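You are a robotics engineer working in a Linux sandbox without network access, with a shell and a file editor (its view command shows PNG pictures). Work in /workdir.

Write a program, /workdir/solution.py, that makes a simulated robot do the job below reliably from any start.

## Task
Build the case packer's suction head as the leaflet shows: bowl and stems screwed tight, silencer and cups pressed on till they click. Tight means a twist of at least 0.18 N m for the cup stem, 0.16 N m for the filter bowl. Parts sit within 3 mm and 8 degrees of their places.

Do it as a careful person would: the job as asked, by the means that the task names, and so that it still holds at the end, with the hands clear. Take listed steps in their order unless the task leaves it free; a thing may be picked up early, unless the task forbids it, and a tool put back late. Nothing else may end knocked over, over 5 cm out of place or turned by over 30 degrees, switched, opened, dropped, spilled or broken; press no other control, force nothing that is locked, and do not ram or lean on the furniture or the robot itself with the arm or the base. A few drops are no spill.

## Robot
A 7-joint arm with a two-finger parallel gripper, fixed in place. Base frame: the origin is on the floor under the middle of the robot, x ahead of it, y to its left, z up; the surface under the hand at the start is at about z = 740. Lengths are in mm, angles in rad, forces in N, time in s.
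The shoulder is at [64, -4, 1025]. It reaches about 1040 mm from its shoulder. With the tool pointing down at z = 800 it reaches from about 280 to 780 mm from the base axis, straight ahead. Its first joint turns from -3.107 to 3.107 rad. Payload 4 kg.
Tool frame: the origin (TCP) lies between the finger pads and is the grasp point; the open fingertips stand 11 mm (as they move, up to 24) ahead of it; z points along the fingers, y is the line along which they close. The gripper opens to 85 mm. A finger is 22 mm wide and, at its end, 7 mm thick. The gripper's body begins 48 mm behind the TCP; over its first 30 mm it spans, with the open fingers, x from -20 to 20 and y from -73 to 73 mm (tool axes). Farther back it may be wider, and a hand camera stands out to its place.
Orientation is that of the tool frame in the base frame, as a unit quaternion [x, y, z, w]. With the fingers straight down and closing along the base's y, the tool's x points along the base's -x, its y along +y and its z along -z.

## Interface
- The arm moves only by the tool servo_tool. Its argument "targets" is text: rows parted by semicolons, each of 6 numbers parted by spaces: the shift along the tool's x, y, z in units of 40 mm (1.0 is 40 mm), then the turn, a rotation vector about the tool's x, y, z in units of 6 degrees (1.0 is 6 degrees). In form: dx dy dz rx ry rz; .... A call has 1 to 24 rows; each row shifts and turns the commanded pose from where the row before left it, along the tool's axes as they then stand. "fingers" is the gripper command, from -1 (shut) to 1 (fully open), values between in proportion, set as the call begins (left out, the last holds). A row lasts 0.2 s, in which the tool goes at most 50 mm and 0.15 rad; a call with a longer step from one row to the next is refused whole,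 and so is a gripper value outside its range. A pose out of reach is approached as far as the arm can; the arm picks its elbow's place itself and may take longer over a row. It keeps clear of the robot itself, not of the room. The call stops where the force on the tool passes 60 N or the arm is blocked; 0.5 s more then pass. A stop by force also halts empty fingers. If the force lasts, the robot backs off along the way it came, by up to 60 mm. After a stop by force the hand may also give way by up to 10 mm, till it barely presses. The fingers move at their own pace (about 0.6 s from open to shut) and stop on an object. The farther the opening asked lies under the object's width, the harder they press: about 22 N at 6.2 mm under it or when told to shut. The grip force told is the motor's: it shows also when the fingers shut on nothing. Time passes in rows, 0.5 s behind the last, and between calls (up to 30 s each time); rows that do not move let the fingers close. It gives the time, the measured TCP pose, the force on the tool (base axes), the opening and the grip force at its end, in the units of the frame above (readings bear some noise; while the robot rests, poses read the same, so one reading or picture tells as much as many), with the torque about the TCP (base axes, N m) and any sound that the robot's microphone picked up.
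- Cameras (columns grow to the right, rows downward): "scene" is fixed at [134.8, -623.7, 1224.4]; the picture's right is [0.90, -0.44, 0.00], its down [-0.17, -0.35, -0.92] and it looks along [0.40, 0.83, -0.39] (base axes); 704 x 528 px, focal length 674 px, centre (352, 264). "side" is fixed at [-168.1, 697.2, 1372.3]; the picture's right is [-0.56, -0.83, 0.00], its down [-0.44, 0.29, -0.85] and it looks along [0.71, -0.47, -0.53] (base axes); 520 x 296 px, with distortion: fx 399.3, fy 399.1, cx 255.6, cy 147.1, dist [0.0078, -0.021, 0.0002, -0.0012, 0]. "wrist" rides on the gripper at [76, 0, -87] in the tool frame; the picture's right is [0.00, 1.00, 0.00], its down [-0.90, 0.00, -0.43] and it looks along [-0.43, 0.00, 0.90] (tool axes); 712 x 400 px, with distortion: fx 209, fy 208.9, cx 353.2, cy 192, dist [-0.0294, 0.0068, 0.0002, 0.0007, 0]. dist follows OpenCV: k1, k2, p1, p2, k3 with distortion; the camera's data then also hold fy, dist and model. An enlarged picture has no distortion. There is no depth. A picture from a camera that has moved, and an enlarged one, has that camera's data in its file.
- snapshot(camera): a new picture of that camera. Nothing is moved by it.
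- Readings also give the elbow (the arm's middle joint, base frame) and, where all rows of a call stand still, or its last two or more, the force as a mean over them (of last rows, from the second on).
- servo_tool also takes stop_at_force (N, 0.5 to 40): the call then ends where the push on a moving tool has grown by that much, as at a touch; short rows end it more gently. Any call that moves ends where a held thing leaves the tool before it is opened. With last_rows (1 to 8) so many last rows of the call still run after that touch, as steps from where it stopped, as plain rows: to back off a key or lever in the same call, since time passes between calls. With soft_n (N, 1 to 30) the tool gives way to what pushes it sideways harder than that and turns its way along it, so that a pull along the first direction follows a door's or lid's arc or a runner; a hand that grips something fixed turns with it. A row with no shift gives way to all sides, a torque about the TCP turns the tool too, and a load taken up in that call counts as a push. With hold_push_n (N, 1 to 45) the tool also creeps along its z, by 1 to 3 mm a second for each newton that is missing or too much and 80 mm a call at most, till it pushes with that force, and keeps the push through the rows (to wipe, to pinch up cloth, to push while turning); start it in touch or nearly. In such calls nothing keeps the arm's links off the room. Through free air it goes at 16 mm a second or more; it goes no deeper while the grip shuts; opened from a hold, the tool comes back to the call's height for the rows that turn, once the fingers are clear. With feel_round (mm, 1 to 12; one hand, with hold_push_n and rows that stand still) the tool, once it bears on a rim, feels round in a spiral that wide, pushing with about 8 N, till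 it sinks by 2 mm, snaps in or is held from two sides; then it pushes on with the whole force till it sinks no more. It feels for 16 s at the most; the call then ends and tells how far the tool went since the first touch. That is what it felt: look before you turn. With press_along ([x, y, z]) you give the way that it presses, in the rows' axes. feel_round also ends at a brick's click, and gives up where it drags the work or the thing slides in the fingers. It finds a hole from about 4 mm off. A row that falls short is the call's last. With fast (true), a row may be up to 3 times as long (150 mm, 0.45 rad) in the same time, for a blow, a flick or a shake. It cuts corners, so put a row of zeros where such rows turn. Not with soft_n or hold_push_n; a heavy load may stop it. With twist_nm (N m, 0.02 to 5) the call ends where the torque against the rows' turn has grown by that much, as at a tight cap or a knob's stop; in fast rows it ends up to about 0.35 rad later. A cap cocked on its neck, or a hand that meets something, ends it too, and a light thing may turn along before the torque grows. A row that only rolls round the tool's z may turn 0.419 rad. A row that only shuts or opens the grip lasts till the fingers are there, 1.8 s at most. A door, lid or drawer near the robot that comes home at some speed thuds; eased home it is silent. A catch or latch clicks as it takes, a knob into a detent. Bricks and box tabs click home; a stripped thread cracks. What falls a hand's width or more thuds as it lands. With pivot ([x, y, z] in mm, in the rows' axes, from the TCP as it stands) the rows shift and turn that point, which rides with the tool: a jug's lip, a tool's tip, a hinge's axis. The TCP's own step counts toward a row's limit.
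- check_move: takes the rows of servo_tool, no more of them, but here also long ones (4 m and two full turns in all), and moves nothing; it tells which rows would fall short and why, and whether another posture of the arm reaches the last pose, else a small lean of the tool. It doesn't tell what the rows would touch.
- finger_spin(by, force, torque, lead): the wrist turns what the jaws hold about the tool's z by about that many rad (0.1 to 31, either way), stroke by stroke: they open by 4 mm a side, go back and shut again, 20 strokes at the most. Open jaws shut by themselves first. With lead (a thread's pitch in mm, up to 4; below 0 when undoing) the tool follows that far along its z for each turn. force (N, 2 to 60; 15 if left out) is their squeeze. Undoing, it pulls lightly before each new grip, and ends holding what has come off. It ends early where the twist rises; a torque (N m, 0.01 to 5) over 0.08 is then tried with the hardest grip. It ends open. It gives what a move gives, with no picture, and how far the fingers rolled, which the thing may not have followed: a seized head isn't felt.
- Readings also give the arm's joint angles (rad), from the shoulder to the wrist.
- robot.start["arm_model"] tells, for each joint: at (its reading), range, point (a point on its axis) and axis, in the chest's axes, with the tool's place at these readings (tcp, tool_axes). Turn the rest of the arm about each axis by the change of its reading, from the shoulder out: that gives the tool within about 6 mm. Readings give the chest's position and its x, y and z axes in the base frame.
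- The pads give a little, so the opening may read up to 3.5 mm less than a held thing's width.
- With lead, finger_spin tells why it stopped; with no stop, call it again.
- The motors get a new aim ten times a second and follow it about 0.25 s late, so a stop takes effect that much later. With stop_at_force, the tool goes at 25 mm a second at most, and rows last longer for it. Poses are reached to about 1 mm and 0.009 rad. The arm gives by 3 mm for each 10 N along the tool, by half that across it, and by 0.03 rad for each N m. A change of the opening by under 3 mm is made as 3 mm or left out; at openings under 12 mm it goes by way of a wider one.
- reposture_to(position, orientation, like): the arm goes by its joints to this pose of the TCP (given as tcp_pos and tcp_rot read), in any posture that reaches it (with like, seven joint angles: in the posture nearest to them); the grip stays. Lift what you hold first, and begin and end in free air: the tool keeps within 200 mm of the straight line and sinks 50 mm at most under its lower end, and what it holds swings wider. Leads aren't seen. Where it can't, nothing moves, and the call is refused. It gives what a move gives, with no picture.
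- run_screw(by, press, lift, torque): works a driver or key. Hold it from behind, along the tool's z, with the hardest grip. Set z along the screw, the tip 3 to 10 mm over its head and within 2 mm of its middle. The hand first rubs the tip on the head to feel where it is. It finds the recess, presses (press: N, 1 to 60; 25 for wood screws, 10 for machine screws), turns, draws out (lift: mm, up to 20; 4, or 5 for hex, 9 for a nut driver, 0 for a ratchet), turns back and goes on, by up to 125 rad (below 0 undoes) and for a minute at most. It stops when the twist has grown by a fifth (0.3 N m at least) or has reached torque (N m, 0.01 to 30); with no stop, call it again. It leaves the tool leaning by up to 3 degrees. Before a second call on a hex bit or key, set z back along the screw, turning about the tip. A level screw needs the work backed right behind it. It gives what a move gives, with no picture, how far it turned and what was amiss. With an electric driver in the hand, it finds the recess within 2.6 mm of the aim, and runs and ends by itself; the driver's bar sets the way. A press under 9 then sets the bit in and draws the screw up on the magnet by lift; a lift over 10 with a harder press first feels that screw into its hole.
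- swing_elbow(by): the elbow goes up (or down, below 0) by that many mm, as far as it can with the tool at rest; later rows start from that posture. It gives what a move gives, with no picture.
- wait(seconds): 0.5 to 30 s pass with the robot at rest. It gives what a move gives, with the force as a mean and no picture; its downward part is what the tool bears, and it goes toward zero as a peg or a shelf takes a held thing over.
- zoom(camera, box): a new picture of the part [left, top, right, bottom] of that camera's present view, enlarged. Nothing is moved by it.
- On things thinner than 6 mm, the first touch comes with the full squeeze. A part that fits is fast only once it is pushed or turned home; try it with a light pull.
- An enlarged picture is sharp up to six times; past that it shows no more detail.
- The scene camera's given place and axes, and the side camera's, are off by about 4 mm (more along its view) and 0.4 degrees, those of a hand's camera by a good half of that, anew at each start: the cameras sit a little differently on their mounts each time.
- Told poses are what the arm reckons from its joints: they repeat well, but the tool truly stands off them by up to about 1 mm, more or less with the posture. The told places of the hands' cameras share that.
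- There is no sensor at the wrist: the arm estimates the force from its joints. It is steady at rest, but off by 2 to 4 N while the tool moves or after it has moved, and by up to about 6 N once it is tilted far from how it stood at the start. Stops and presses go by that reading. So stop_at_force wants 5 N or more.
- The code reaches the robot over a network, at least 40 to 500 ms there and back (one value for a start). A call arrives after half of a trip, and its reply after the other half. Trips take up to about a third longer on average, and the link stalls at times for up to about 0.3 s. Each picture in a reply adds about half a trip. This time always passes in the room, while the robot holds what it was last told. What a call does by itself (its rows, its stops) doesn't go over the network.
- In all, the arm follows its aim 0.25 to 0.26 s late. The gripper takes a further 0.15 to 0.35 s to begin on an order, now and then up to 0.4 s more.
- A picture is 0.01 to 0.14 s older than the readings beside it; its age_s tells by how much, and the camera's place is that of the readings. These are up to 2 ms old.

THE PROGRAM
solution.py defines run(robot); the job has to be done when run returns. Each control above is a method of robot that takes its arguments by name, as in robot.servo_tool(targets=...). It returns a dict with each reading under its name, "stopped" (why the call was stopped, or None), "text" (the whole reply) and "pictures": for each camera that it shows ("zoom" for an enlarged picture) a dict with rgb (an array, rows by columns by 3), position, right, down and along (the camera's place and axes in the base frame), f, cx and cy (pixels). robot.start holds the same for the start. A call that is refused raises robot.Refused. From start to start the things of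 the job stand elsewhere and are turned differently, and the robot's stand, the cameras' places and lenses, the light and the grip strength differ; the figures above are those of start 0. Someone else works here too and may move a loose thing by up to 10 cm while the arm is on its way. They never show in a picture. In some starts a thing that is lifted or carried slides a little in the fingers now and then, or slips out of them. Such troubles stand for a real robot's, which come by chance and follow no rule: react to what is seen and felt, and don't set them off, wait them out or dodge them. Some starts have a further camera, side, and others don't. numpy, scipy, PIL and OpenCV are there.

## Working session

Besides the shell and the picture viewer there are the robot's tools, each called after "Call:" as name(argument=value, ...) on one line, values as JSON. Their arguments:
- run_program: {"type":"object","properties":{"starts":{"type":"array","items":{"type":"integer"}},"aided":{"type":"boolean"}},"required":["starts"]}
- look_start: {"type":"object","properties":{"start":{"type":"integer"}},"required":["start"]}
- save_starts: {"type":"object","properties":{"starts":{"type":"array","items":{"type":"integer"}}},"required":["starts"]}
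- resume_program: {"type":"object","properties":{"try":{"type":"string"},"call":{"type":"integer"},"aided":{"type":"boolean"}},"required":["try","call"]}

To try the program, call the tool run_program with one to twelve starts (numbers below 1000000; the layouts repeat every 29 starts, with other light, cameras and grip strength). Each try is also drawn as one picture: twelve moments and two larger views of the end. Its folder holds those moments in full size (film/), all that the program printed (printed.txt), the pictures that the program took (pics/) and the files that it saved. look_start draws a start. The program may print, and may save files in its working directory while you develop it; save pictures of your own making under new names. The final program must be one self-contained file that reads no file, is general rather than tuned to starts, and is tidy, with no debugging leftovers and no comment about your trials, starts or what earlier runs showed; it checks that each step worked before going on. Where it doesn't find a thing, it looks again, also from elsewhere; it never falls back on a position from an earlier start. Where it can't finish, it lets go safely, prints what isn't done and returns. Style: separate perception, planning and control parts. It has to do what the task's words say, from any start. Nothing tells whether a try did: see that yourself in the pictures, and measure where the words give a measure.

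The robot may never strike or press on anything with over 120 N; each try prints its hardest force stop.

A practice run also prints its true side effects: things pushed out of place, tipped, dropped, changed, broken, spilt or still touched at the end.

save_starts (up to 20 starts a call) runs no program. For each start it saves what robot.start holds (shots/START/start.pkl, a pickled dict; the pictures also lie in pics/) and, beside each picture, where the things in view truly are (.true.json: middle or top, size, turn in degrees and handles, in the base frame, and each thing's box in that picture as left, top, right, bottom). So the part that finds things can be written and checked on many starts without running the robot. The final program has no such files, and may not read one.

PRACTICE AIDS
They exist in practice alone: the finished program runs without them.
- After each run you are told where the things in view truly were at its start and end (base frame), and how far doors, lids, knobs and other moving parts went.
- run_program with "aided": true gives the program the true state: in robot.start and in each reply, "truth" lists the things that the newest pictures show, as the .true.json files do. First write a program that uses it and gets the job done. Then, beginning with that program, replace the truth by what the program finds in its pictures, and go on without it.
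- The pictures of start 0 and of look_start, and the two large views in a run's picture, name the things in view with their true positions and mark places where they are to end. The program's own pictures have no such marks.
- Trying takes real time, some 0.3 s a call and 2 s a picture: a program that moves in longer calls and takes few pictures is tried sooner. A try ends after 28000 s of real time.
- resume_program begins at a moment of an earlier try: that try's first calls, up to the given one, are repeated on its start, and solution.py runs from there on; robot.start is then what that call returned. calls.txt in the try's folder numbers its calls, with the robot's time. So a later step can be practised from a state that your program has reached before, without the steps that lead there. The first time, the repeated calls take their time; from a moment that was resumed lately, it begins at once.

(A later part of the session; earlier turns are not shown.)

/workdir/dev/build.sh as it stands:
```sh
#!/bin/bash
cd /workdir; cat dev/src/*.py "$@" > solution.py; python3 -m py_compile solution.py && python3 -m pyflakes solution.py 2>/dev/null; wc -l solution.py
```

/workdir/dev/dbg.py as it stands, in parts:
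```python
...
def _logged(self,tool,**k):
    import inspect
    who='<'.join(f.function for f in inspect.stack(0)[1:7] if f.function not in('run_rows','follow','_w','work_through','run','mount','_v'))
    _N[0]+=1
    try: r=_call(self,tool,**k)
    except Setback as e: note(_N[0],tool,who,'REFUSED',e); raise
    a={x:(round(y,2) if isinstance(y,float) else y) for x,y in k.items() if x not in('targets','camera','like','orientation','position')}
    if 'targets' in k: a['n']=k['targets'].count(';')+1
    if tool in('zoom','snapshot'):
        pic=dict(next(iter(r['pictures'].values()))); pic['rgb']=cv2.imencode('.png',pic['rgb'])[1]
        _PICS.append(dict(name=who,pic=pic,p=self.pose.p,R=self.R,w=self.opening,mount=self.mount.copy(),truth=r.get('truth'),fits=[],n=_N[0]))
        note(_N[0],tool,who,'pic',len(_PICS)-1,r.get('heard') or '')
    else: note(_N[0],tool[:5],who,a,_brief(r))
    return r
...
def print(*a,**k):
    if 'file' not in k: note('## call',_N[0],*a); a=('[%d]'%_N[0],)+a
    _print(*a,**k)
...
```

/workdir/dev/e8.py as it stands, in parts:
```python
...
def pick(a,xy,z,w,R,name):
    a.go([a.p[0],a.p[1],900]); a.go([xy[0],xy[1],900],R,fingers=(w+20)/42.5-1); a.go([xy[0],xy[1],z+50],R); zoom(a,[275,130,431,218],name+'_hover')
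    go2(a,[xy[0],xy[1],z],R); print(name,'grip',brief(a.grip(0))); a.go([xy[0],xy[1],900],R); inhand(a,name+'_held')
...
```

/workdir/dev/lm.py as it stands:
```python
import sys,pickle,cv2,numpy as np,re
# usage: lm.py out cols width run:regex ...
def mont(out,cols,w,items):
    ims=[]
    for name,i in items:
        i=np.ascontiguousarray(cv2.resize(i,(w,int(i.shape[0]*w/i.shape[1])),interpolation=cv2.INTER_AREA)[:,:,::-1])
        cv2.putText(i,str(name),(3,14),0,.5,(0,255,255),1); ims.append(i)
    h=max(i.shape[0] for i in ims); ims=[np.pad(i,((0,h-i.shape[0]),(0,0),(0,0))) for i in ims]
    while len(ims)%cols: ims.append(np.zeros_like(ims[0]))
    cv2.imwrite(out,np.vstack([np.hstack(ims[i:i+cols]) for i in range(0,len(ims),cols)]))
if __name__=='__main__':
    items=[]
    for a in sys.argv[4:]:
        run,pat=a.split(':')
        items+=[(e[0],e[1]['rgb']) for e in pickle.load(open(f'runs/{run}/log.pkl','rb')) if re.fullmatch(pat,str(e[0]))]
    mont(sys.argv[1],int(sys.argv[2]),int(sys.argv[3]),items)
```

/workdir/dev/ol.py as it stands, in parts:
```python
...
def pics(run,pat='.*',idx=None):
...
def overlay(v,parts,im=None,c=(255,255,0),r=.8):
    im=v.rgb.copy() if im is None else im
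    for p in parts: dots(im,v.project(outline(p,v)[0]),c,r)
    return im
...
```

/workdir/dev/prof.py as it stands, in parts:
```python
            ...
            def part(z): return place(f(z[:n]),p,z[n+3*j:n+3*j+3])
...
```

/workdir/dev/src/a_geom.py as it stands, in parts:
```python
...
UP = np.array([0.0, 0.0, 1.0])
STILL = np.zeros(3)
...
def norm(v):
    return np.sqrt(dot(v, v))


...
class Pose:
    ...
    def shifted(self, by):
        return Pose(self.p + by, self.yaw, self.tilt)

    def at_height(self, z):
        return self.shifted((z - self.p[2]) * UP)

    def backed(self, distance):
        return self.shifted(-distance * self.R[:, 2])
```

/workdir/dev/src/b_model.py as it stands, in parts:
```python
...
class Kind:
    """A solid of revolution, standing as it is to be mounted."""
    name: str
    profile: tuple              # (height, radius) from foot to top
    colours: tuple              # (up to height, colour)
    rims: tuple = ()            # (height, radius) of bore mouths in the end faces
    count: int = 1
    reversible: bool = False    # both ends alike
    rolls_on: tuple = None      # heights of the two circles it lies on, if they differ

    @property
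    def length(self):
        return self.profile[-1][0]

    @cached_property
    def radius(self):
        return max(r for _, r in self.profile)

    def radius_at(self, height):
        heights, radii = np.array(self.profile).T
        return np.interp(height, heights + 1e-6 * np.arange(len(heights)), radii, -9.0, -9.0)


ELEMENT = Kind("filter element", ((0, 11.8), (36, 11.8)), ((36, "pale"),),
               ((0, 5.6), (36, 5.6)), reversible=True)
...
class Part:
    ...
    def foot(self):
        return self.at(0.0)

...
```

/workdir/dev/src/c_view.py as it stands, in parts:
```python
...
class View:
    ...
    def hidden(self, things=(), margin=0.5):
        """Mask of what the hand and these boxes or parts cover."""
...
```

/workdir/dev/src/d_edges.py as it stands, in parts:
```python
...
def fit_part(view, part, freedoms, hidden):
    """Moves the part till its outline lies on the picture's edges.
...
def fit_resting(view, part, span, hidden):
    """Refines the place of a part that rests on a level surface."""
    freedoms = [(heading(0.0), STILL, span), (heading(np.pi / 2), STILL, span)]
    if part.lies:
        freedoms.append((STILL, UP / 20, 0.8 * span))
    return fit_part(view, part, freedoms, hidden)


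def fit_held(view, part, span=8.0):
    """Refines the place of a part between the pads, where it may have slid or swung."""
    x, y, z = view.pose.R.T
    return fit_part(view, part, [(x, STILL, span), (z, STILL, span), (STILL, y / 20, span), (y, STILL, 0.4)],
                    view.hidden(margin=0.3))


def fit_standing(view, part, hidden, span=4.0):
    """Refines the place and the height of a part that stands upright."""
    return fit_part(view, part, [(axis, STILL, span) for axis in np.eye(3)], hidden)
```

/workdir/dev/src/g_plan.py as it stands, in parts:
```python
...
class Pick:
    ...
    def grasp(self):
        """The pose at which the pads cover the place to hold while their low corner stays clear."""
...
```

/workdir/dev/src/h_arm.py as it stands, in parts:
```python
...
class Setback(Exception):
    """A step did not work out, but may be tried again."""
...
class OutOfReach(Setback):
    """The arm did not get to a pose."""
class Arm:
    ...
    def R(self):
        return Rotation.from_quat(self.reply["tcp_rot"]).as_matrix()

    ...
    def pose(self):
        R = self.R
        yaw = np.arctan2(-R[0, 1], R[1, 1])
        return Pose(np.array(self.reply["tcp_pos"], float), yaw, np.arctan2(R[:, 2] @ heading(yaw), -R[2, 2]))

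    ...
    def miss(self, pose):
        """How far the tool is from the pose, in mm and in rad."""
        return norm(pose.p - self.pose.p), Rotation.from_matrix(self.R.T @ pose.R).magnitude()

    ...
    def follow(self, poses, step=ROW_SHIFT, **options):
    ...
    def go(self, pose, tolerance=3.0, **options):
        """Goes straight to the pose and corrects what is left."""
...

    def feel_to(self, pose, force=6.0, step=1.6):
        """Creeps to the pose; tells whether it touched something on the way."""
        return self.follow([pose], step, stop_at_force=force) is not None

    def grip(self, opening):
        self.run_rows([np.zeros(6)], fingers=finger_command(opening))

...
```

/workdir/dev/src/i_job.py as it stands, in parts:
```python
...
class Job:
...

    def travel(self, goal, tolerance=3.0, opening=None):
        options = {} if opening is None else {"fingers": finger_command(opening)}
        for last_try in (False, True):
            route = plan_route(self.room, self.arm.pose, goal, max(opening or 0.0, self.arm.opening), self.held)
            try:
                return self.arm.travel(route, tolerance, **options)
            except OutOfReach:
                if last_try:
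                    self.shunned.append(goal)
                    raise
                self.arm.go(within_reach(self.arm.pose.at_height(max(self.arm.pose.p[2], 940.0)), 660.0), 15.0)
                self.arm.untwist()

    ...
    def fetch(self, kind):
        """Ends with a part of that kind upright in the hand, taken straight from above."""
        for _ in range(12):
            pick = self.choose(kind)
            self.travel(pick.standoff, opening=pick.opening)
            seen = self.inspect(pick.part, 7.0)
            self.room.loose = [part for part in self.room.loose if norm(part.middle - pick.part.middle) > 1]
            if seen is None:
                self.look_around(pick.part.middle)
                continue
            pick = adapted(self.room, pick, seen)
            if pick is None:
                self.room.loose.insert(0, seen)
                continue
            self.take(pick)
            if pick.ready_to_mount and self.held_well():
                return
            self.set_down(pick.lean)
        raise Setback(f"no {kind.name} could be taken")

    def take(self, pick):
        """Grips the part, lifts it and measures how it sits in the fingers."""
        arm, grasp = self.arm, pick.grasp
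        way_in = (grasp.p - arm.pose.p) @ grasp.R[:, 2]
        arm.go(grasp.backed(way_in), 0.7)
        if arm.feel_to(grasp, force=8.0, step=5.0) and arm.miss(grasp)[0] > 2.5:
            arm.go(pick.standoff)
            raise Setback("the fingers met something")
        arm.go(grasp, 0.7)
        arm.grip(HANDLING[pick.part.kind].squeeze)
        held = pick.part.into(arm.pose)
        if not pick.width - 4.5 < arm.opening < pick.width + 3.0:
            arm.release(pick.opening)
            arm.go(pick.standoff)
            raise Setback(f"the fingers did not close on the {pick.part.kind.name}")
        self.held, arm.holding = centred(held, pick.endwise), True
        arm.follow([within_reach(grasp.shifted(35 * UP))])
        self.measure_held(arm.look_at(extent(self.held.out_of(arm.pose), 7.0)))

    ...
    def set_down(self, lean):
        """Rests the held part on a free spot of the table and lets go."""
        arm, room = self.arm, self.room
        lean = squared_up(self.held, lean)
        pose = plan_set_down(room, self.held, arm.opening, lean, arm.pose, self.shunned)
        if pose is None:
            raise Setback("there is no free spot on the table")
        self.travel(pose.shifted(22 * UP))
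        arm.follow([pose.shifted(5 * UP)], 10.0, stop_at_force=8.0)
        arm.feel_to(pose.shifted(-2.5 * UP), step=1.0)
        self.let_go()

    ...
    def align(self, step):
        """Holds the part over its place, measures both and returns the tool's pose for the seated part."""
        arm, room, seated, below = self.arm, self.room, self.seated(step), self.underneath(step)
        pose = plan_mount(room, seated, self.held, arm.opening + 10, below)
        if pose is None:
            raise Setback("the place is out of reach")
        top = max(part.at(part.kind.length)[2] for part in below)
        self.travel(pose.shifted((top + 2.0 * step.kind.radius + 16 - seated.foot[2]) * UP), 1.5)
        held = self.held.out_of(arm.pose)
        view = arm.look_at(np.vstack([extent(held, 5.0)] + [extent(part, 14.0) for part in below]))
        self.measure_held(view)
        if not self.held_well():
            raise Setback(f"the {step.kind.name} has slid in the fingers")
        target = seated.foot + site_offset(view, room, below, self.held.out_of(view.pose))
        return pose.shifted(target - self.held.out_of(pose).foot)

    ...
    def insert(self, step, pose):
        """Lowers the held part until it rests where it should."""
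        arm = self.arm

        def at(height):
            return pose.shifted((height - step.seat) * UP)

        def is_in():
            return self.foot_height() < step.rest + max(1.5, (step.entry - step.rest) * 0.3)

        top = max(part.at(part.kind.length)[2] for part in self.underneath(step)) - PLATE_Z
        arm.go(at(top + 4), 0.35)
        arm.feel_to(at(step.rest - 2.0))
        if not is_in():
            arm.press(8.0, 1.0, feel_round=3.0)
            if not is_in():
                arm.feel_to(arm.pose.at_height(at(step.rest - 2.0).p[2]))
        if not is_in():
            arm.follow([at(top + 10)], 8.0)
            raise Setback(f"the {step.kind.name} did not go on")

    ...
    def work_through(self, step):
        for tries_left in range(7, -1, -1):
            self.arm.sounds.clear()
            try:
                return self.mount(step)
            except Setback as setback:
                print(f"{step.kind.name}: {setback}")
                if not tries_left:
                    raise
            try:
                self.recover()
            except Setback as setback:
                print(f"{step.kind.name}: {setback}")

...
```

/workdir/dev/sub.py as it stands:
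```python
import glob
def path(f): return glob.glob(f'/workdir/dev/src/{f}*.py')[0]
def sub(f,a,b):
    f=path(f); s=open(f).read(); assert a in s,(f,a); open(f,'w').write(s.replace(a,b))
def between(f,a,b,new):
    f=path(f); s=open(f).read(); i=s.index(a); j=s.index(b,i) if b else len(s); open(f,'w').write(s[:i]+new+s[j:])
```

View /tmp/m.png

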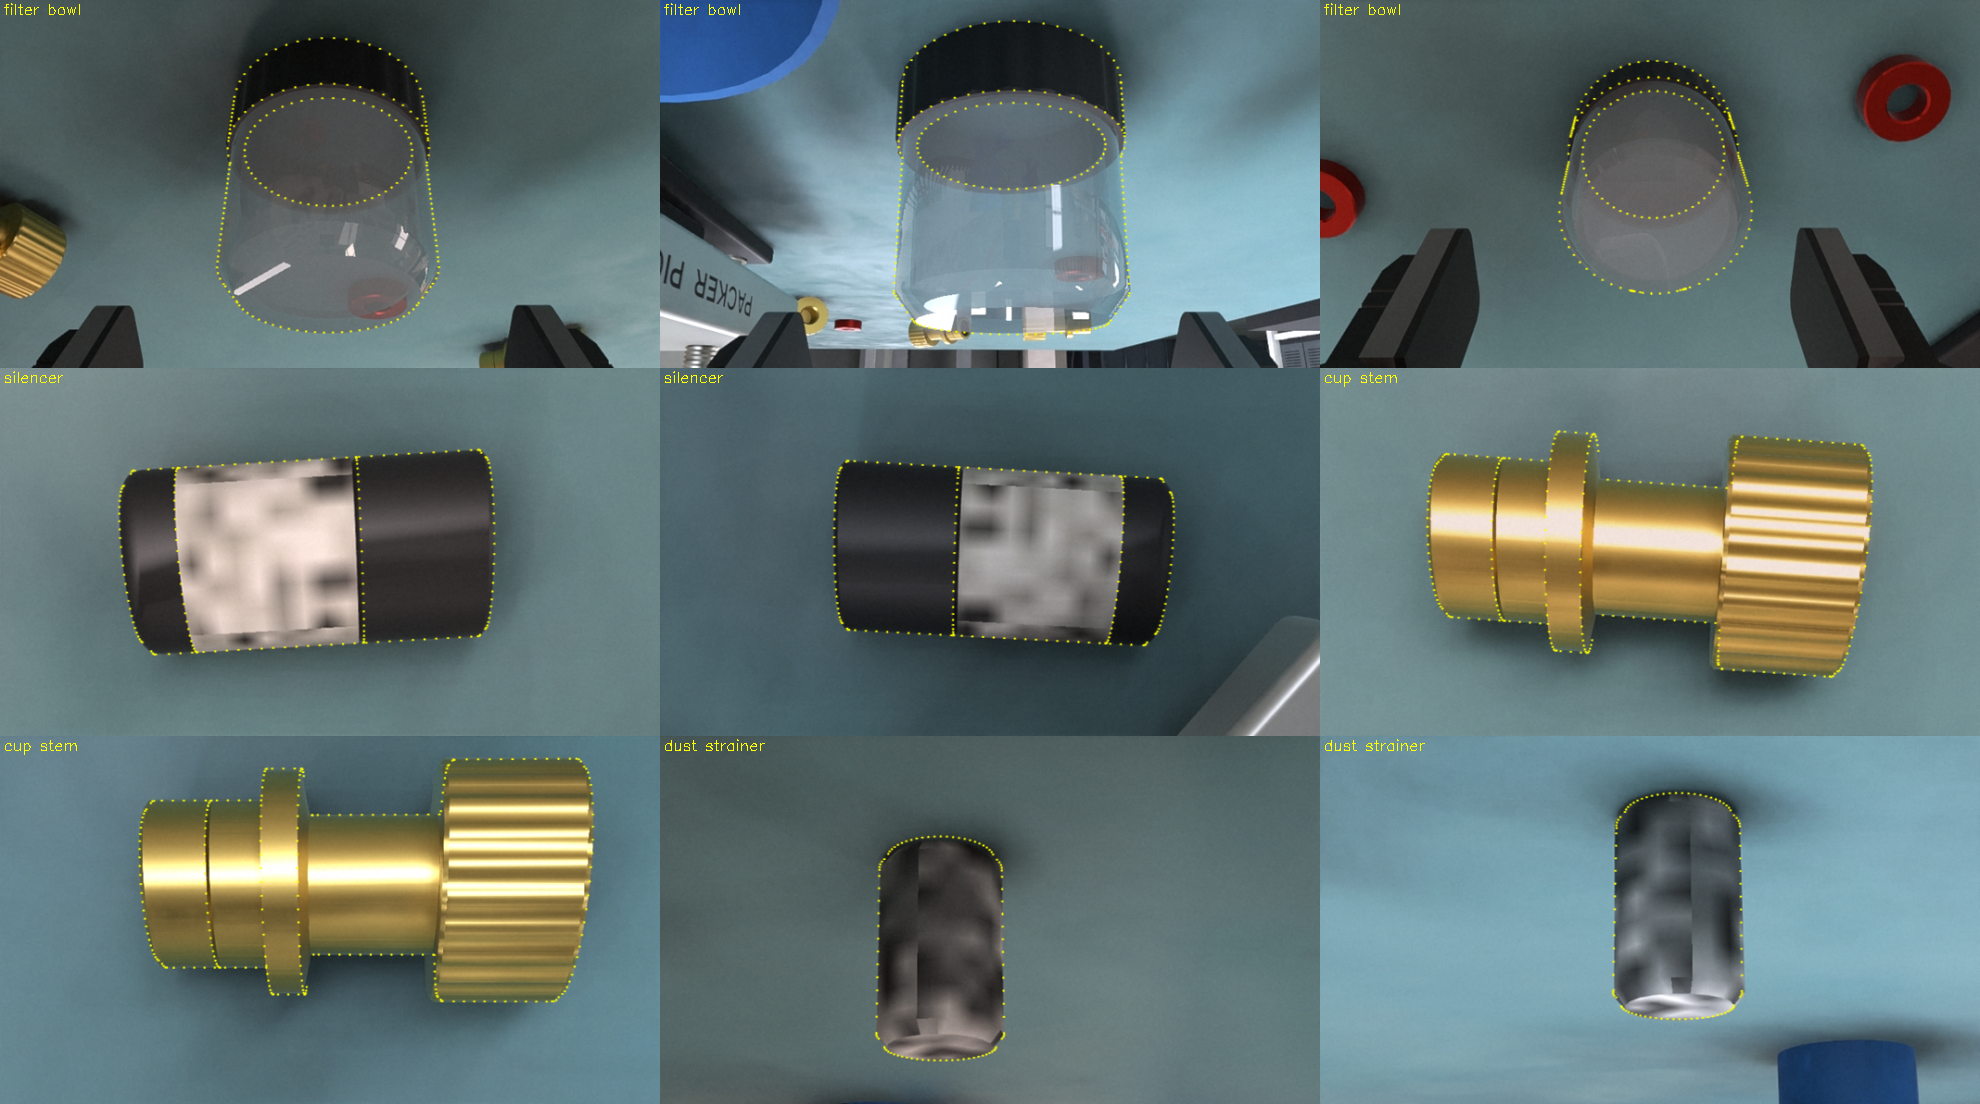

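```bash
cd /workdir && python3 - <<'E'
import sys; sys.path.insert(0,'dev')
from sub import *
between('b','ELEMENT = Kind','KIT = ','''ELEMENT = Kind("filter element", ((0, 11.6), (0.5, 12), (35.5, 12), (36, 11.6)), ((36, "pale"),),
               rims=((1, 5.5), (35, 5.5)), reversible=True)
BOWL = Kind("filter bowl", ((0, 23.7), (14, 23.7), (14, 22.6), (45, 22.5), (50.2, 18.6)),
            ((14, "dark"), (50.2, "clear")), rims=((14, 19.7),))
SILENCER = Kind("silencer", ((0, 8.3), (0.7, 9), (36.6, 9), (38, 7.7)),
                ((14, "dark"), (32, "pale"), (38, "dark")), rims=((13.8, 9), (32.1, 9)))
RING = Kind("spacer ring", ((0, 11.5), (0.5, 12), (7.5, 12), (8, 11.5)), ((8, "red"),),
            rims=((0.6, 5.3), (7.4, 5.3)), count=4, reversible=True)
STEM = Kind("cup stem", ((0, 12.3), (0.7, 13), (15, 13), (16, 12), (16, 7.5), (31, 7.5), (32, 12.1), (36, 12.1),
                         (36, 9), (49.3, 9), (50, 8.3)), ((50, "brass"),),
            rims=((42.8, 9), (49.5, 6.4)), count=4, rolls_on=(15, 36))
STRAINER = Kind("dust strainer", ((0, 4.9), (1.3, 6), (17.7, 6), (19, 4.9)), ((19, "grey"),),
                count=4, reversible=True)
CUP = Kind("suction cup", ((0, 13), (12, 13), (20, 19), (25.7, 13.4), (38.2, 20), (39, 20)), ((39, "blue"),),
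           count=4, rolls_on=(20, 39))
''')
sub('b','''    rims: tuple = ()            # (height, radius) of bore mouths in the end faces''','''    rims: tuple = ()            # (height, radius) of other circles that show: bore mouths and seams''')
E
cat > /tmp/a.py <<'E'
exec(open('/workdir/dev/ol.py').read())
out=[]
for run in ('014_start0','014_start1'):
  n=0
  for v in pics(run,idx=range(16,60)):
    if 'take' in v.name:
        p=v.fits[0][0]; x,y,z=v.pose.R.T
        f=fit_held(v,p); g=fit_part(v,p,[(x,STILL,6),(y,STILL,1.5)],v.hidden(margin=.3))
        print(v.name,p.kind.name,'free',v.pose.R.T@(f.part.foot-p.foot),'%.1f %.2f'%(np.degrees(np.arccos(f.part.axis@p.axis)),f.match),'steady',v.pose.R.T@(g.part.foot-p.foot),'%.2f'%g.match)
        if n<6: out.append((v.name,overlay(v,[f.part]))); n+=1
    if 'inspect' in v.name:
        f=fit_resting(v,v.fits[0][0],7,v.hidden()); print('     insp',v.pose.R.T@(f.part.middle-v.fits[0][1].middle),'%.2f'%f.match)
mont('/tmp/m.png',4,500,out)
E
python3 /tmp/a.py
```

```text
     insp [-0.51  0.    0.  ] 1.00
17 c39 take<fetch filter element free [-0.63 -0.84  0.2 ] 0.2 0.99 steady [-0.36 -0.83  0.  ] 0.99
     insp [0.4  0.01 0.  ] 0.76
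21 c59 take<fetch filter bowl free [ 2.21 -0.81 -3.8 ] 0.2 0.68 steady [0.21 0.   0.  ] 0.46
     insp [0.37 0.03 0.  ] 0.86
23 c71 take<fetch filter bowl free [ 0.37 -0.85 -0.9 ] 0.7 0.91 steady [ 0.06 -0.91 -0.  ] 0.85
     insp [ 0.41  0.01 -0.  ] 0.89
25 c85 take<fetch filter bowl free [ 0.18 -0.8  -1.06] 0.7 0.90 steady [-0.22 -0.89 -0.  ] 0.76
     insp [0.4  0.01 0.  ] 0.87
27 c97 take<fetch filter bowl free [-0.01 -0.53 -0.77] 0.9 0.91 steady [-0.21 -0.48  0.  ] 0.89
     insp [ 0.33 -0.02  0.  ] 0.93
30 c121 take<fetch filter bowl free [ 0.22 -0.42 -0.16] 0.1 0.85 steady [ 0.13 -0.44  0.  ] 0.85
     insp [ 0.41  0.   -0.  ] 0.95
33 c136 take<fetch filter bowl free [-0.24 -0.56 -0.05] 0.6 0.83 steady [-0.13 -0.55 -0.  ] 0.83
     insp [ 0.36 -0.01 -0.  ] 0.96
35 c152 take<fetch filter bowl free [ 0.95 -1.    0.35] 0.7 0.80 steady [ 1.26 -1.01  0.  ] 0.77
     insp [-1.23 -1.96 -0.  ] 0.20
     insp [ 0.26  0.02 -0.  ] 0.96
40 c171 take<fetch filter bowl free [-0.09 -0.06 -0.46] 0.5 0.80 steady [-0.21 -0.07  0.  ] 0.80
     insp [ 0.32  0.01 -0.  ] 0.95
42 c187 take<fetch filter bowl free [ 0.47 -0.36 -0.48] 0.5 0.83 steady [ 0.36 -0.34 -0.  ] 0.84
     insp [ 0.36 -0.01 -0.  ] 0.95
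44 c201 take<fetch filter bowl free [ 0.75 -0.35  0.06] 0.4 0.85 steady [ 0.86 -0.35 -0.  ] 0.87
     insp [ 0.36  0.01 -0.  ] 0.97
46 c214 take<fetch filter bowl free [ 0.3  -0.03 -0.73] 0.8 0.80 steady [0.1  0.02 0.  ] 0.79
     insp [ 0.28 -0.02 -0.  ] 0.96
48 c226 take<fetch filter bowl free [ 0.21 -0.72 -0.3 ] 0.5 0.78 steady [ 0.17 -0.71 -0.  ] 0.77
     insp [ 0.31 -0.02 -0.  ] 0.96
50 c238 take<fetch filter bowl free [ 0.41 -0.49 -0.55] 0.5 0.81 steady [ 0.28 -0.49  0.  ] 0.76
     insp [ 0.3   0.01 -0.  ] 0.97
52 c252 take<fetch filter bowl free [-0.43 -0.41 -0.59] 0.6 0.84 steady [-0.58 -0.4   0.  ] 0.81
     insp [ 0.36  0.01 -0.  ] 0.96
54 c268 take<fetch filter bowl free [ 0.83 -0.34  0.18] 0.7 0.75 steady [ 1.06 -0.34 -0.  ] 0.74
     insp [ 0.3  0.  -0. ] 0.96
56 c279 take<fetch filter bowl free [ 0.84 -0.66 -0.49] 0.7 0.84 steady [ 0.77 -0.68 -0.  ] 0.81
     insp [ 0.37  0.   -0.  ] 0.96
58 c294 take<fetch filter bowl free [ 0.13 -0.87 -0.48] 0.5 0.82 steady [ 0.02 -0.89  0.  ] 0.79
     insp [-0.22 -0.01 -0.05] 0.96
17 c42 take<fetch filter element free [-0.44 -0.76  0.69] 0.2 0.98 steady [ 0.16 -0.77 -0.  ] 0.96
     insp [-0.39 -0.04  0.  ] 1.00
19 c59 take<fetch filter element free [-0.74 -0.84  0.76] 0.5 0.98 steady [ 0.07 -0.88  0.  ] 0.96
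     insp [ 0.4   0.01 -0.  ] 0.77
23 c78 take<fetch filter bowl free [ 1.38 -0.4  -1.11] 0.3 0.83 steady [ 0.97 -0.45 -0.  ] 0.72
     insp [ 0.42 -0.06  0.  ] 0.78
25 c91 take<fetch filter bowl free [ 0.5  -0.57 -1.42] 0.4 0.74 steady [-0.01 -0.62 -0.  ] 0.69
     insp [ 0.43 -0.03 -0.  ] 0.83
27 c102 take<fetch filter bowl free [ 1.33 -0.51 -0.63] 0.3 0.74 steady [ 1.11 -0.55  0.  ] 0.71
     insp [ 0.43 -0.04 -0.  ] 0.82
29 c117 take<fetch filter bowl free [ 0.58 -0.26  0.32] 0.4 0.78 steady [ 0.79 -0.26  0.  ] 0.77
     insp [ 0.46 -0.03  0.  ] 0.87
32 c133 take<fetch filter bowl free [ 0.4  -0.65 -0.35] 0.6 0.80 steady [ 0.39 -0.66 -0.  ] 0.80
     insp [ 0.4  -0.01 -0.  ] 0.91
34 c148 take<fetch filter bowl free [-2.89 -0.42  2.1 ] 6.7 0.52 steady [-0.94 -1.16  0.  ] 0.69
     insp [ 0.53 -0.03 -0.  ] 0.89
36 c166 take<fetch filter bowl free [-2.68 -0.39  2.56] 7.3 0.56 steady [-0.44 -1.19  0.  ] 0.80
     insp [ 0.4  -0.03  0.  ] 0.85
38 c180 take<fetch filter bowl free [-2.14 -0.35  3.25] 6.8 0.54 steady [ 0.35 -1.11 -0.  ] 0.80
     insp [ 1.19  0.01 -0.  ] 0.27
     insp [ 0.44 -0.01 -0.  ] 0.89
43 c198 take<fetch filter bowl free [-3.15 -0.53  4.81] 6.2 0.42 steady [-0.11 -1.41  0.  ] 0.80
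     insp [-3.27  0.21  0.  ] 0.36
     insp [ 0.47  0.   -0.  ] 0.89
48 c216 take<fetch filter bowl free [ 0.25 -0.79 -0.39] 1.1 0.81 steady [ 0.33 -0.8  -0.  ] 0.80
     insp [ 0.52  0.02 -0.  ] 0.88
50 c231 take<fetch filter bowl free [ 0.81 -0.73 -0.33] 0.7 0.81 steady [ 0.83 -0.75  0.  ] 0.83
     insp [ 0.42 -0.02 -0.  ] 0.90
52 c246 take<fetch filter bowl free [ 1.03 -0.82 -0.47] 0.6 0.82 steady [ 0.96 -0.83  0.  ] 0.83
     insp [ 0.57 -0.01 -0.  ] 0.85
54 c262 take<fetch filter bowl free [ 0.36 -0.52 -0.29] 0.6 0.85 steady [ 0.36 -0.53  0.  ] 0.80
     insp [ 0.51 -0.03  0.  ] 0.90
56 c275 take<fetch filter bowl free [ 0.08 -0.45 -0.22] 1.0 0.85 steady [ 0.2  -0.45  0.  ] 0.83
     insp [ 0.48 -0.02 -0.  ] 0.88
```

View /tmp/m.png

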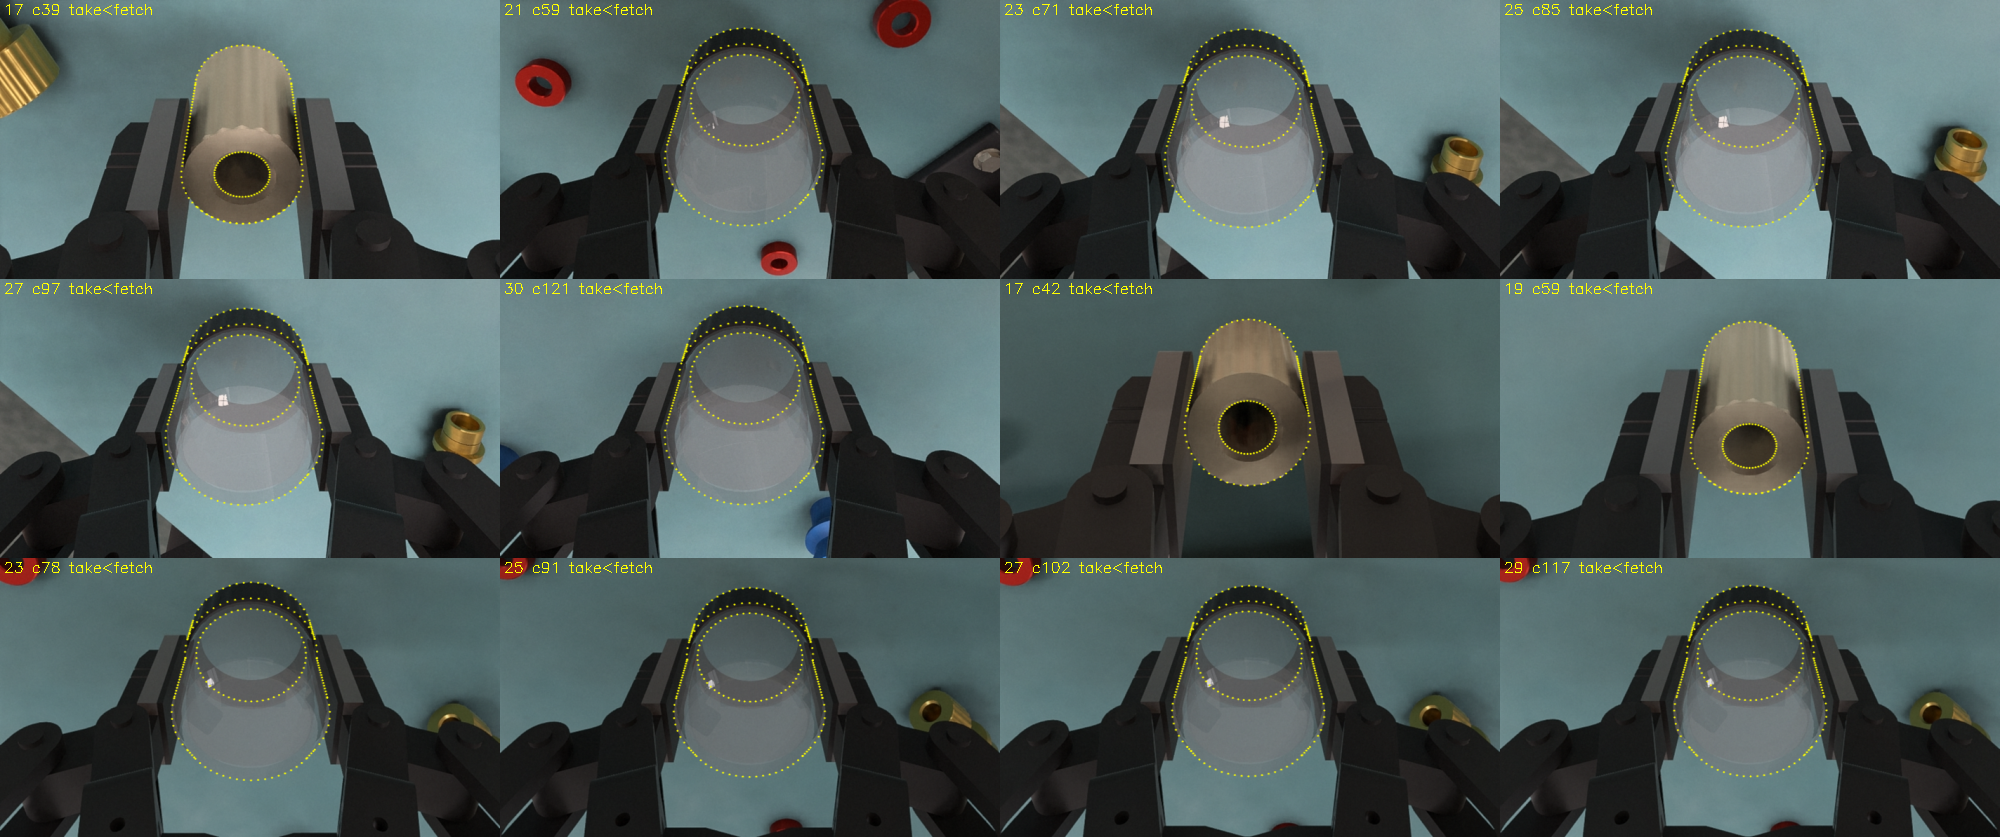

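```bash
cd /workdir && python3 - <<'E'
import sys; sys.path.insert(0,'dev')
from sub import *
between('d','def fit_held','def fit_standing','''def fit_held(view, part):
    """Refines the place of a part between the pads, and sees whether it has slid or swung."""
    x, y, z = view.pose.R.T
    hidden = view.hidden(margin=0.3)
    steady = fit_part(view, part, [(x, STILL, 5.0), (y, STILL, 2.0)], hidden)
    start = steady.part if steady.match > 0.7 else part
    slid = fit_part(view, start, [(x, STILL, 8.0), (z, STILL, 8.0), (STILL, y / 20, 8.0), (y, STILL, 0.4)], hidden)
    differs = norm(slid.part.foot - steady.part.foot) > 1.5
    return slid if slid.match > steady.match + (0.0 if differs else 0.1) else steady


''')
between('h','    def go(','    def travel','''    def go(self, pose, tolerance=3.0, step=ROW_SHIFT):
        """Goes straight to the pose and corrects what is left."""
        for _ in range(3):
            distance, angle = self.miss(pose)
            if distance < tolerance and angle < 0.01 + 0.005 * tolerance:
                return
            self.follow([pose], step)
        if self.miss(pose)[0] > tolerance + 2.5 or self.miss(pose)[1] > 0.06:
            raise OutOfReach("the arm did not get to a pose")

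''')
between('h','    def feel_to(','    def grip','''    def feel_along(self, poses, force=6.0, step=1.6):
        """Creeps through the poses; tells whether it touched something on the way."""
        return self.follow(poses, step, stop_at_force=force) is not None

''')
sub('i','''        arm.go(grasp.backed(way_in), 0.7)
        if arm.feel_to(grasp, force=8.0, step=5.0) and arm.miss(grasp)[0] > 2.5:
            arm.go(pick.standoff)
            raise Setback("the fingers met something")
        arm.go(grasp, 0.7)
''','''        if arm.feel_along([grasp.backed(way_in - 3), grasp], force=8.0, step=5.0) and arm.miss(grasp)[0] > 2.5:
            arm.go(pick.standoff)
            raise Setback("the fingers met something")
        arm.go(grasp, 1.3)
''')
sub('i','''        arm.follow([pose.shifted(5 * UP)], 10.0, stop_at_force=8.0)
        arm.feel_to(pose.shifted(-2.5 * UP), step=1.0)
''','''        if not arm.feel_along([pose.shifted(4 * UP)], force=8.0, step=5.0):
            arm.feel_along([pose.shifted(-3 * UP)], step=1.0)
''')
sub('i','''        arm.go(at(top + 4), 0.35)
        arm.feel_to(at(step.rest - 2.0))
''','''        arm.go(at(top + 11))
        arm.follow([at(top + 7), at(top + 3)], 2.1)
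        arm.feel_along([at(top + 1.5), at(step.rest - 2.0)])
''')
sub('i','arm.feel_to(arm.pose.at_height(at(step.rest - 2.0).p[2]))','arm.feel_along([arm.pose.at_height(at(step.rest - 2.0).p[2])])')
sub('i','seated.foot[2]) * UP), 1.5)','seated.foot[2]) * UP))')
sub('i','range(7, -1, -1)','range(3, -1, -1)')
sub('i','for _ in range(12):','for _ in range(6):')
E
sed -i "s/f.function not in('run_rows','follow','_w','work_through','run','mount','_v')/f.function not in('run_rows','follow','_w','work_through','run','mount','_v','look_at','look','<module>','_run_code','feel_along')/" dev/dbg.py
dev/build.sh dev/dbg.py
```

```text
1912 solution.py
```

Call:
run_program(starts=[0,1,2,3])

```text
start 0: the program ran to its end; ended at 703 s after 384 calls; force stops 0; side effects: none; picture: runs/016_start0/film.png
truly, at the start (base frame, mm): spacer ring middle [504.0, 530.0, 744.0], turned 94.0 degrees; dust strainer middle [684.0, -193.0, 749.0], turned 37.0 degrees; spacer ring middle [644.0, 424.0, 744.0], turned -30.0 degrees; dust strainer middle [495.0, 246.0, 749.0], turned 87.0 degrees; spacer ring middle [485.0, 349.0, 744.0], turned 152.0 degrees; dust strainer middle [611.0, -22.0, 749.0], turned 66.0 degrees; spacer ring middle [512.0, 106.0, 744.0], turned 154.0 degrees; filter element middle [416.0, 195.0, 758.0], turned 39.0 degrees; cup stem middle [704.0, 335.0, 752.0], turned 56.0 degrees; suction cup middle [375.0, -112.0, 759.0], turned 160.0 degrees; cup stem middle [644.0, 561.0, 752.0], turned 69.0 degrees; suction cup middle [680.0, -5.0, 759.0], turned 104.0 degrees; cup stem middle [385.0, 266.0, 752.0], turned 145.0 degrees; suction cup middle [454.0, 76.0, 759.0], turned 177.0 degrees; cup stem middle [407.0, 518.0, 752.0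], turned 166.0 degrees; suction cup middle [739.0, -75.0, 759.0], turned -21.0 degrees
truly, at the end (base frame, mm): spacer ring middle [638.0, 288.0, 792.0], turned 85.0 degrees; dust strainer middle [684.0, -193.0, 749.0], turned 37.0 degrees; spacer ring middle [551.0, 111.0, 792.0], turned -27.0 degrees; dust strainer middle [495.0, 246.0, 749.0], turned 87.0 degrees; spacer ring middle [552.0, 288.0, 792.0], turned 83.0 degrees; dust strainer middle [611.0, -22.0, 749.0], turned 66.0 degrees; spacer ring middle [512.0, 106.0, 744.0], turned 154.0 degrees; filter element middle [596.0, 228.0, 806.0], turned 32.0 degrees; cup stem middle [704.0, 335.0, 752.0], turned 56.0 degrees; suction cup middle [375.0, -112.0, 759.0], turned 160.0 degrees; cup stem middle [644.0, 561.0, 752.0], turned 69.0 degrees; suction cup middle [680.0, -5.0, 759.0], turned 104.0 degrees; cup stem middle [385.0, 266.0, 752.0], turned 145.0 degrees; suction cup middle [454.0, 76.0, 759.0], turned 177.0 degrees; cup stem middle [407.0, 518.0, 752.0], turned 166.0 degrees; suction cup middle [739.0, -75.0, 759.0], turned -21.0 degrees
[200] spacer ring: no spacer ring was found within reach
[261] spacer ring: no spacer ring was found within reach
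[322] spacer ring: no spacer ring was found within reach
[383] spacer ring: no spacer ring was found within reach
[383] Stopped: no spacer ring was found within reach.
[384] Not mounted: spacer ring, cup stem, cup stem, cup stem, cup stem, dust strainer, dust strainer, dust strainer, dust strainer, suction cup, suction cup, suction cup, suction cup.
real 713 s, cpu 99 s

start 1: the program ran to its end; ended at 1721 s after 571 calls; force stops 0; side effects: none; picture: runs/016_start1/film.png
truly, at the start (base frame, mm): spacer ring middle [554.0, 407.0, 744.0], turned -28.0 degrees; dust strainer middle [539.0, 54.0, 749.0], turned -160.0 degrees; spacer ring middle [748.0, 53.0, 744.0], turned -61.0 degrees; spacer ring middle [724.0, 122.0, 744.0], turned -111.0 degrees; dust strainer middle [565.0, -310.0, 749.0], turned 127.0 degrees; spacer ring middle [442.0, 187.0, 744.0], turned -75.0 degrees; dust strainer middle [635.0, -350.0, 749.0], turned -76.0 degrees; filter element middle [777.0, -94.0, 758.0], turned 179.0 degrees; cup stem middle [510.0, -14.0, 752.0], turned -83.0 degrees; suction cup middle [679.0, -337.0, 759.0], turned -92.0 degrees; cup stem middle [576.0, 160.0, 752.0], turned -12.0 degrees; suction cup middle [678.0, -269.0, 759.0], turned -11.0 degrees; cup stem middle [460.0, 60.0, 752.0], turned -105.0 degrees; suction cup middle [732.0, -443.0, 759.0], turned 121.0 degrees; cup stem middle [440.0, 124.0, 752.0], turned 168.0 degrees; suction cup middle [533.0, -216.0, 759.0], turned -62.0 degrees
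truly, at the end (base frame, mm): spacer ring middle [689.0, -138.0, 792.0], turned -115.0 degrees; dust strainer middle [688.0, 38.0, 847.0], turned -178.0 degrees; spacer ring middle [689.0, 38.0, 792.0], turned -20.0 degrees; dust strainer middle [602.0, 38.0, 847.0], turned -3.0 degrees; spacer ring middle [601.0, 38.0, 792.0], turned -163.0 degrees; dust strainer middle [601.0, -138.0, 847.0], turned 143.0 degrees; spacer ring middle [603.0, -138.0, 792.0], turned -72.0 degrees; dust strainer middle [689.0, -138.0, 847.0], turned -88.0 degrees; filter element middle [645.0, -22.0, 806.0], turned -179.0 degrees; cup stem middle [688.0, 38.0, 821.0], turned -99.0 degrees; suction cup middle [679.0, -337.0, 759.0], turned -92.0 degrees; cup stem middle [688.0, -138.0, 821.0], turned -118.0 degrees; suction cup middle [678.0, -269.0, 759.0], turned -11.0 degrees; cup stem middle [602.0, -138.0, 821.0], turned -118.0 degrees; suction cup middle [732.0, -443.0, 759.0], turned 121.0 degrees; cup stem middle [602.0, 38.0, 821.0], turned 67.0 degrees
[328] dust strainer: the dust strainer has slid in the fingers
[387] dust strainer: the dust strainer is not at its place
[448] dust strainer: no dust strainer was found within reach
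[509] dust strainer: no dust strainer was found within reach
[570] dust strainer: no dust strainer was found within reach
[570] Stopped: no dust strainer was found within reach.
[571] Not mounted: dust strainer, suction cup, suction cup, suction cup, suction cup.
real 1424 s, cpu 108 s

start 2: the program ran to its end; ended at 1216 s after 328 calls; force stops 1, the hardest at 60 N; side effects: none; picture: runs/016_start2/film.png
truly, at the start (base frame, mm): spacer ring middle [557.0, 237.0, 744.0], turned -97.0 degrees; dust strainer middle [564.0, 38.0, 749.0], turned -167.0 degrees; spacer ring middle [756.0, 79.0, 744.0], turned -18.0 degrees; dust strainer middle [511.0, -274.0, 749.0], turned -4.0 degrees; spacer ring middle [600.0, 384.0, 744.0], turned 129.0 degrees; dust strainer middle [719.0, -299.0, 749.0], turned -117.0 degrees; spacer ring middle [496.0, -95.0, 744.0], turned 110.0 degrees; dust strainer middle [518.0, -134.0, 749.0], turned -113.0 degrees; filter element middle [537.0, -49.0, 758.0], turned -89.0 degrees; cup stem middle [604.0, 124.0, 752.0], turned 18.0 degrees; suction cup middle [793.0, -405.0, 759.0], turned -106.0 degrees; cup stem middle [679.0, 163.0, 752.0], turned -31.0 degrees; suction cup middle [414.0, -464.0, 759.0], turned 80.0 degrees; cup stem middle [493.0, -30.0, 752.0], turned -174.0 degrees; suction cup middle [524.0, -350.0, 759.0], turned -101.0 degrees; cup stem middle [727.0, 283.0, 752.0], turned 27.0 degrees
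truly, at the end (base frame, mm): spacer ring middle [687.0, -12.0, 792.0], turned -82.0 degrees; dust strainer middle [564.0, 38.0, 749.0], turned -167.0 degrees; spacer ring middle [689.0, -188.0, 792.0], turned -71.0 degrees; dust strainer middle [511.0, -274.0, 749.0], turned -4.0 degrees; spacer ring middle [601.0, -188.0, 792.0], turned 150.0 degrees; dust strainer middle [719.0, -299.0, 749.0], turned -117.0 degrees; spacer ring middle [603.0, -12.0, 792.0], turned 104.0 degrees; dust strainer middle [518.0, -134.0, 749.0], turned -113.0 degrees; filter element middle [646.0, -72.0, 806.0], turned -90.0 degrees; cup stem middle [610.0, 147.0, 765.0], turned -93.0 degrees; suction cup middle [793.0, -405.0, 759.0], turned -106.0 degrees; cup stem middle [602.0, -12.0, 821.0], turned -100.0 degrees; suction cup middle [414.0, -464.0, 759.0], turned 80.0 degrees; cup stem middle [688.0, -12.0, 821.0], turned 100.0 degrees; suction cup middle [524.0, -350.0, 759.0], turned -101.0 degrees; cup stem middle [727.0, 283.0, 752.0], turned 27.0 degrees
[203] cup stem: the cup stem did not come tight
[250] cup stem: the cup stem did not go on
[300] cup stem: the cup stem did not go on
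[321] cup stem: the cup stem did not go on
[321] Stopped: the cup stem did not go on.
[328] Not mounted: cup stem, cup stem, cup stem, dust strainer, dust strainer, dust strainer, dust strainer, suction cup, suction cup, suction cup, suction cup.
real 1060 s, cpu 56 s

start 3: the program ran to its end; ended at 647 s after 277 calls; force stops 1, the hardest at 60 N; side effects: none; picture: runs/016_start3/film.png
truly, at the start (base frame, mm): spacer ring middle [560.0, 184.0, 744.0], turned 118.0 degrees; dust strainer middle [696.0, -231.0, 749.0], turned 4.0 degrees; spacer ring middle [407.0, -47.0, 744.0], turned -175.0 degrees; dust strainer middle [507.0, -512.0, 749.0], turned -95.0 degrees; spacer ring middle [726.0, 228.0, 744.0], turned -32.0 degrees; dust strainer middle [687.0, -63.0, 749.0], turned -37.0 degrees; spacer ring middle [620.0, 9.0, 744.0], turned 120.0 degrees; dust strainer middle [738.0, -261.0, 749.0], turned -4.0 degrees; filter element middle [791.0, 80.0, 758.0], turned 81.0 degrees; cup stem middle [732.0, -78.0, 752.0], turned 2.0 degrees; suction cup middle [499.0, -270.0, 759.0], turned -22.0 degrees; cup stem middle [576.0, 85.0, 752.0], turned 150.0 degrees; suction cup middle [570.0, -412.0, 759.0], turned -32.0 degrees; cup stem middle [476.0, 148.0, 752.0], turned -54.0 degrees; suction cup middle [429.0, -354.0, 759.0], turned 156.0 degrees; cup stem middle [389.0, 91.0, 752.0], turned -83.0 degrees
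truly, at the end (base frame, mm): spacer ring middle [553.0, -288.0, 792.0], turned 143.0 degrees; dust strainer middle [696.0, -231.0, 749.0], turned 4.0 degrees; spacer ring middle [637.0, -111.0, 792.0], turned -120.0 degrees; dust strainer middle [507.0, -512.0, 749.0], turned -95.0 degrees; spacer ring middle [639.0, -288.0, 792.0], turned -90.0 degrees; dust strainer middle [687.0, -63.0, 749.0], turned -37.0 degrees; spacer ring middle [553.0, -112.0, 792.0], turned 76.0 degrees; dust strainer middle [738.0, -261.0, 749.0], turned -4.0 degrees; filter element middle [595.0, -172.0, 806.0], turned 55.0 degrees; cup stem middle [732.0, -78.0, 752.0], turned 2.0 degrees; suction cup middle [499.0, -270.0, 759.0], turned -22.0 degrees; cup stem middle [552.0, -112.0, 821.0], turned 140.0 degrees; suction cup middle [570.0, -412.0, 759.0], turned -32.0 degrees; cup stem middle [476.0, 148.0, 752.0], turned -54.0 degrees; suction cup middle [429.0, -354.0, 759.0], turned 156.0 degrees; cup stem middle [455.0, -197.0, 752.0], turned -123.0 degrees
[80] silencer: the silencer was not seen in the fingers
[193] cup stem: the cup stem is not at its place
[234] cup stem: the arm did not get to a pose
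[252] cup stem: the arm did not get to a pose
[269] cup stem: the arm did not get to a pose
[269] Stopped: the arm did not get to a pose.
[277] Not mounted: cup stem, cup stem, cup stem, cup stem, dust strainer, dust strainer, dust strainer, dust strainer, suction cup, suction cup, suction cup, suction cup.
real 594 s, cpu 54 s
```

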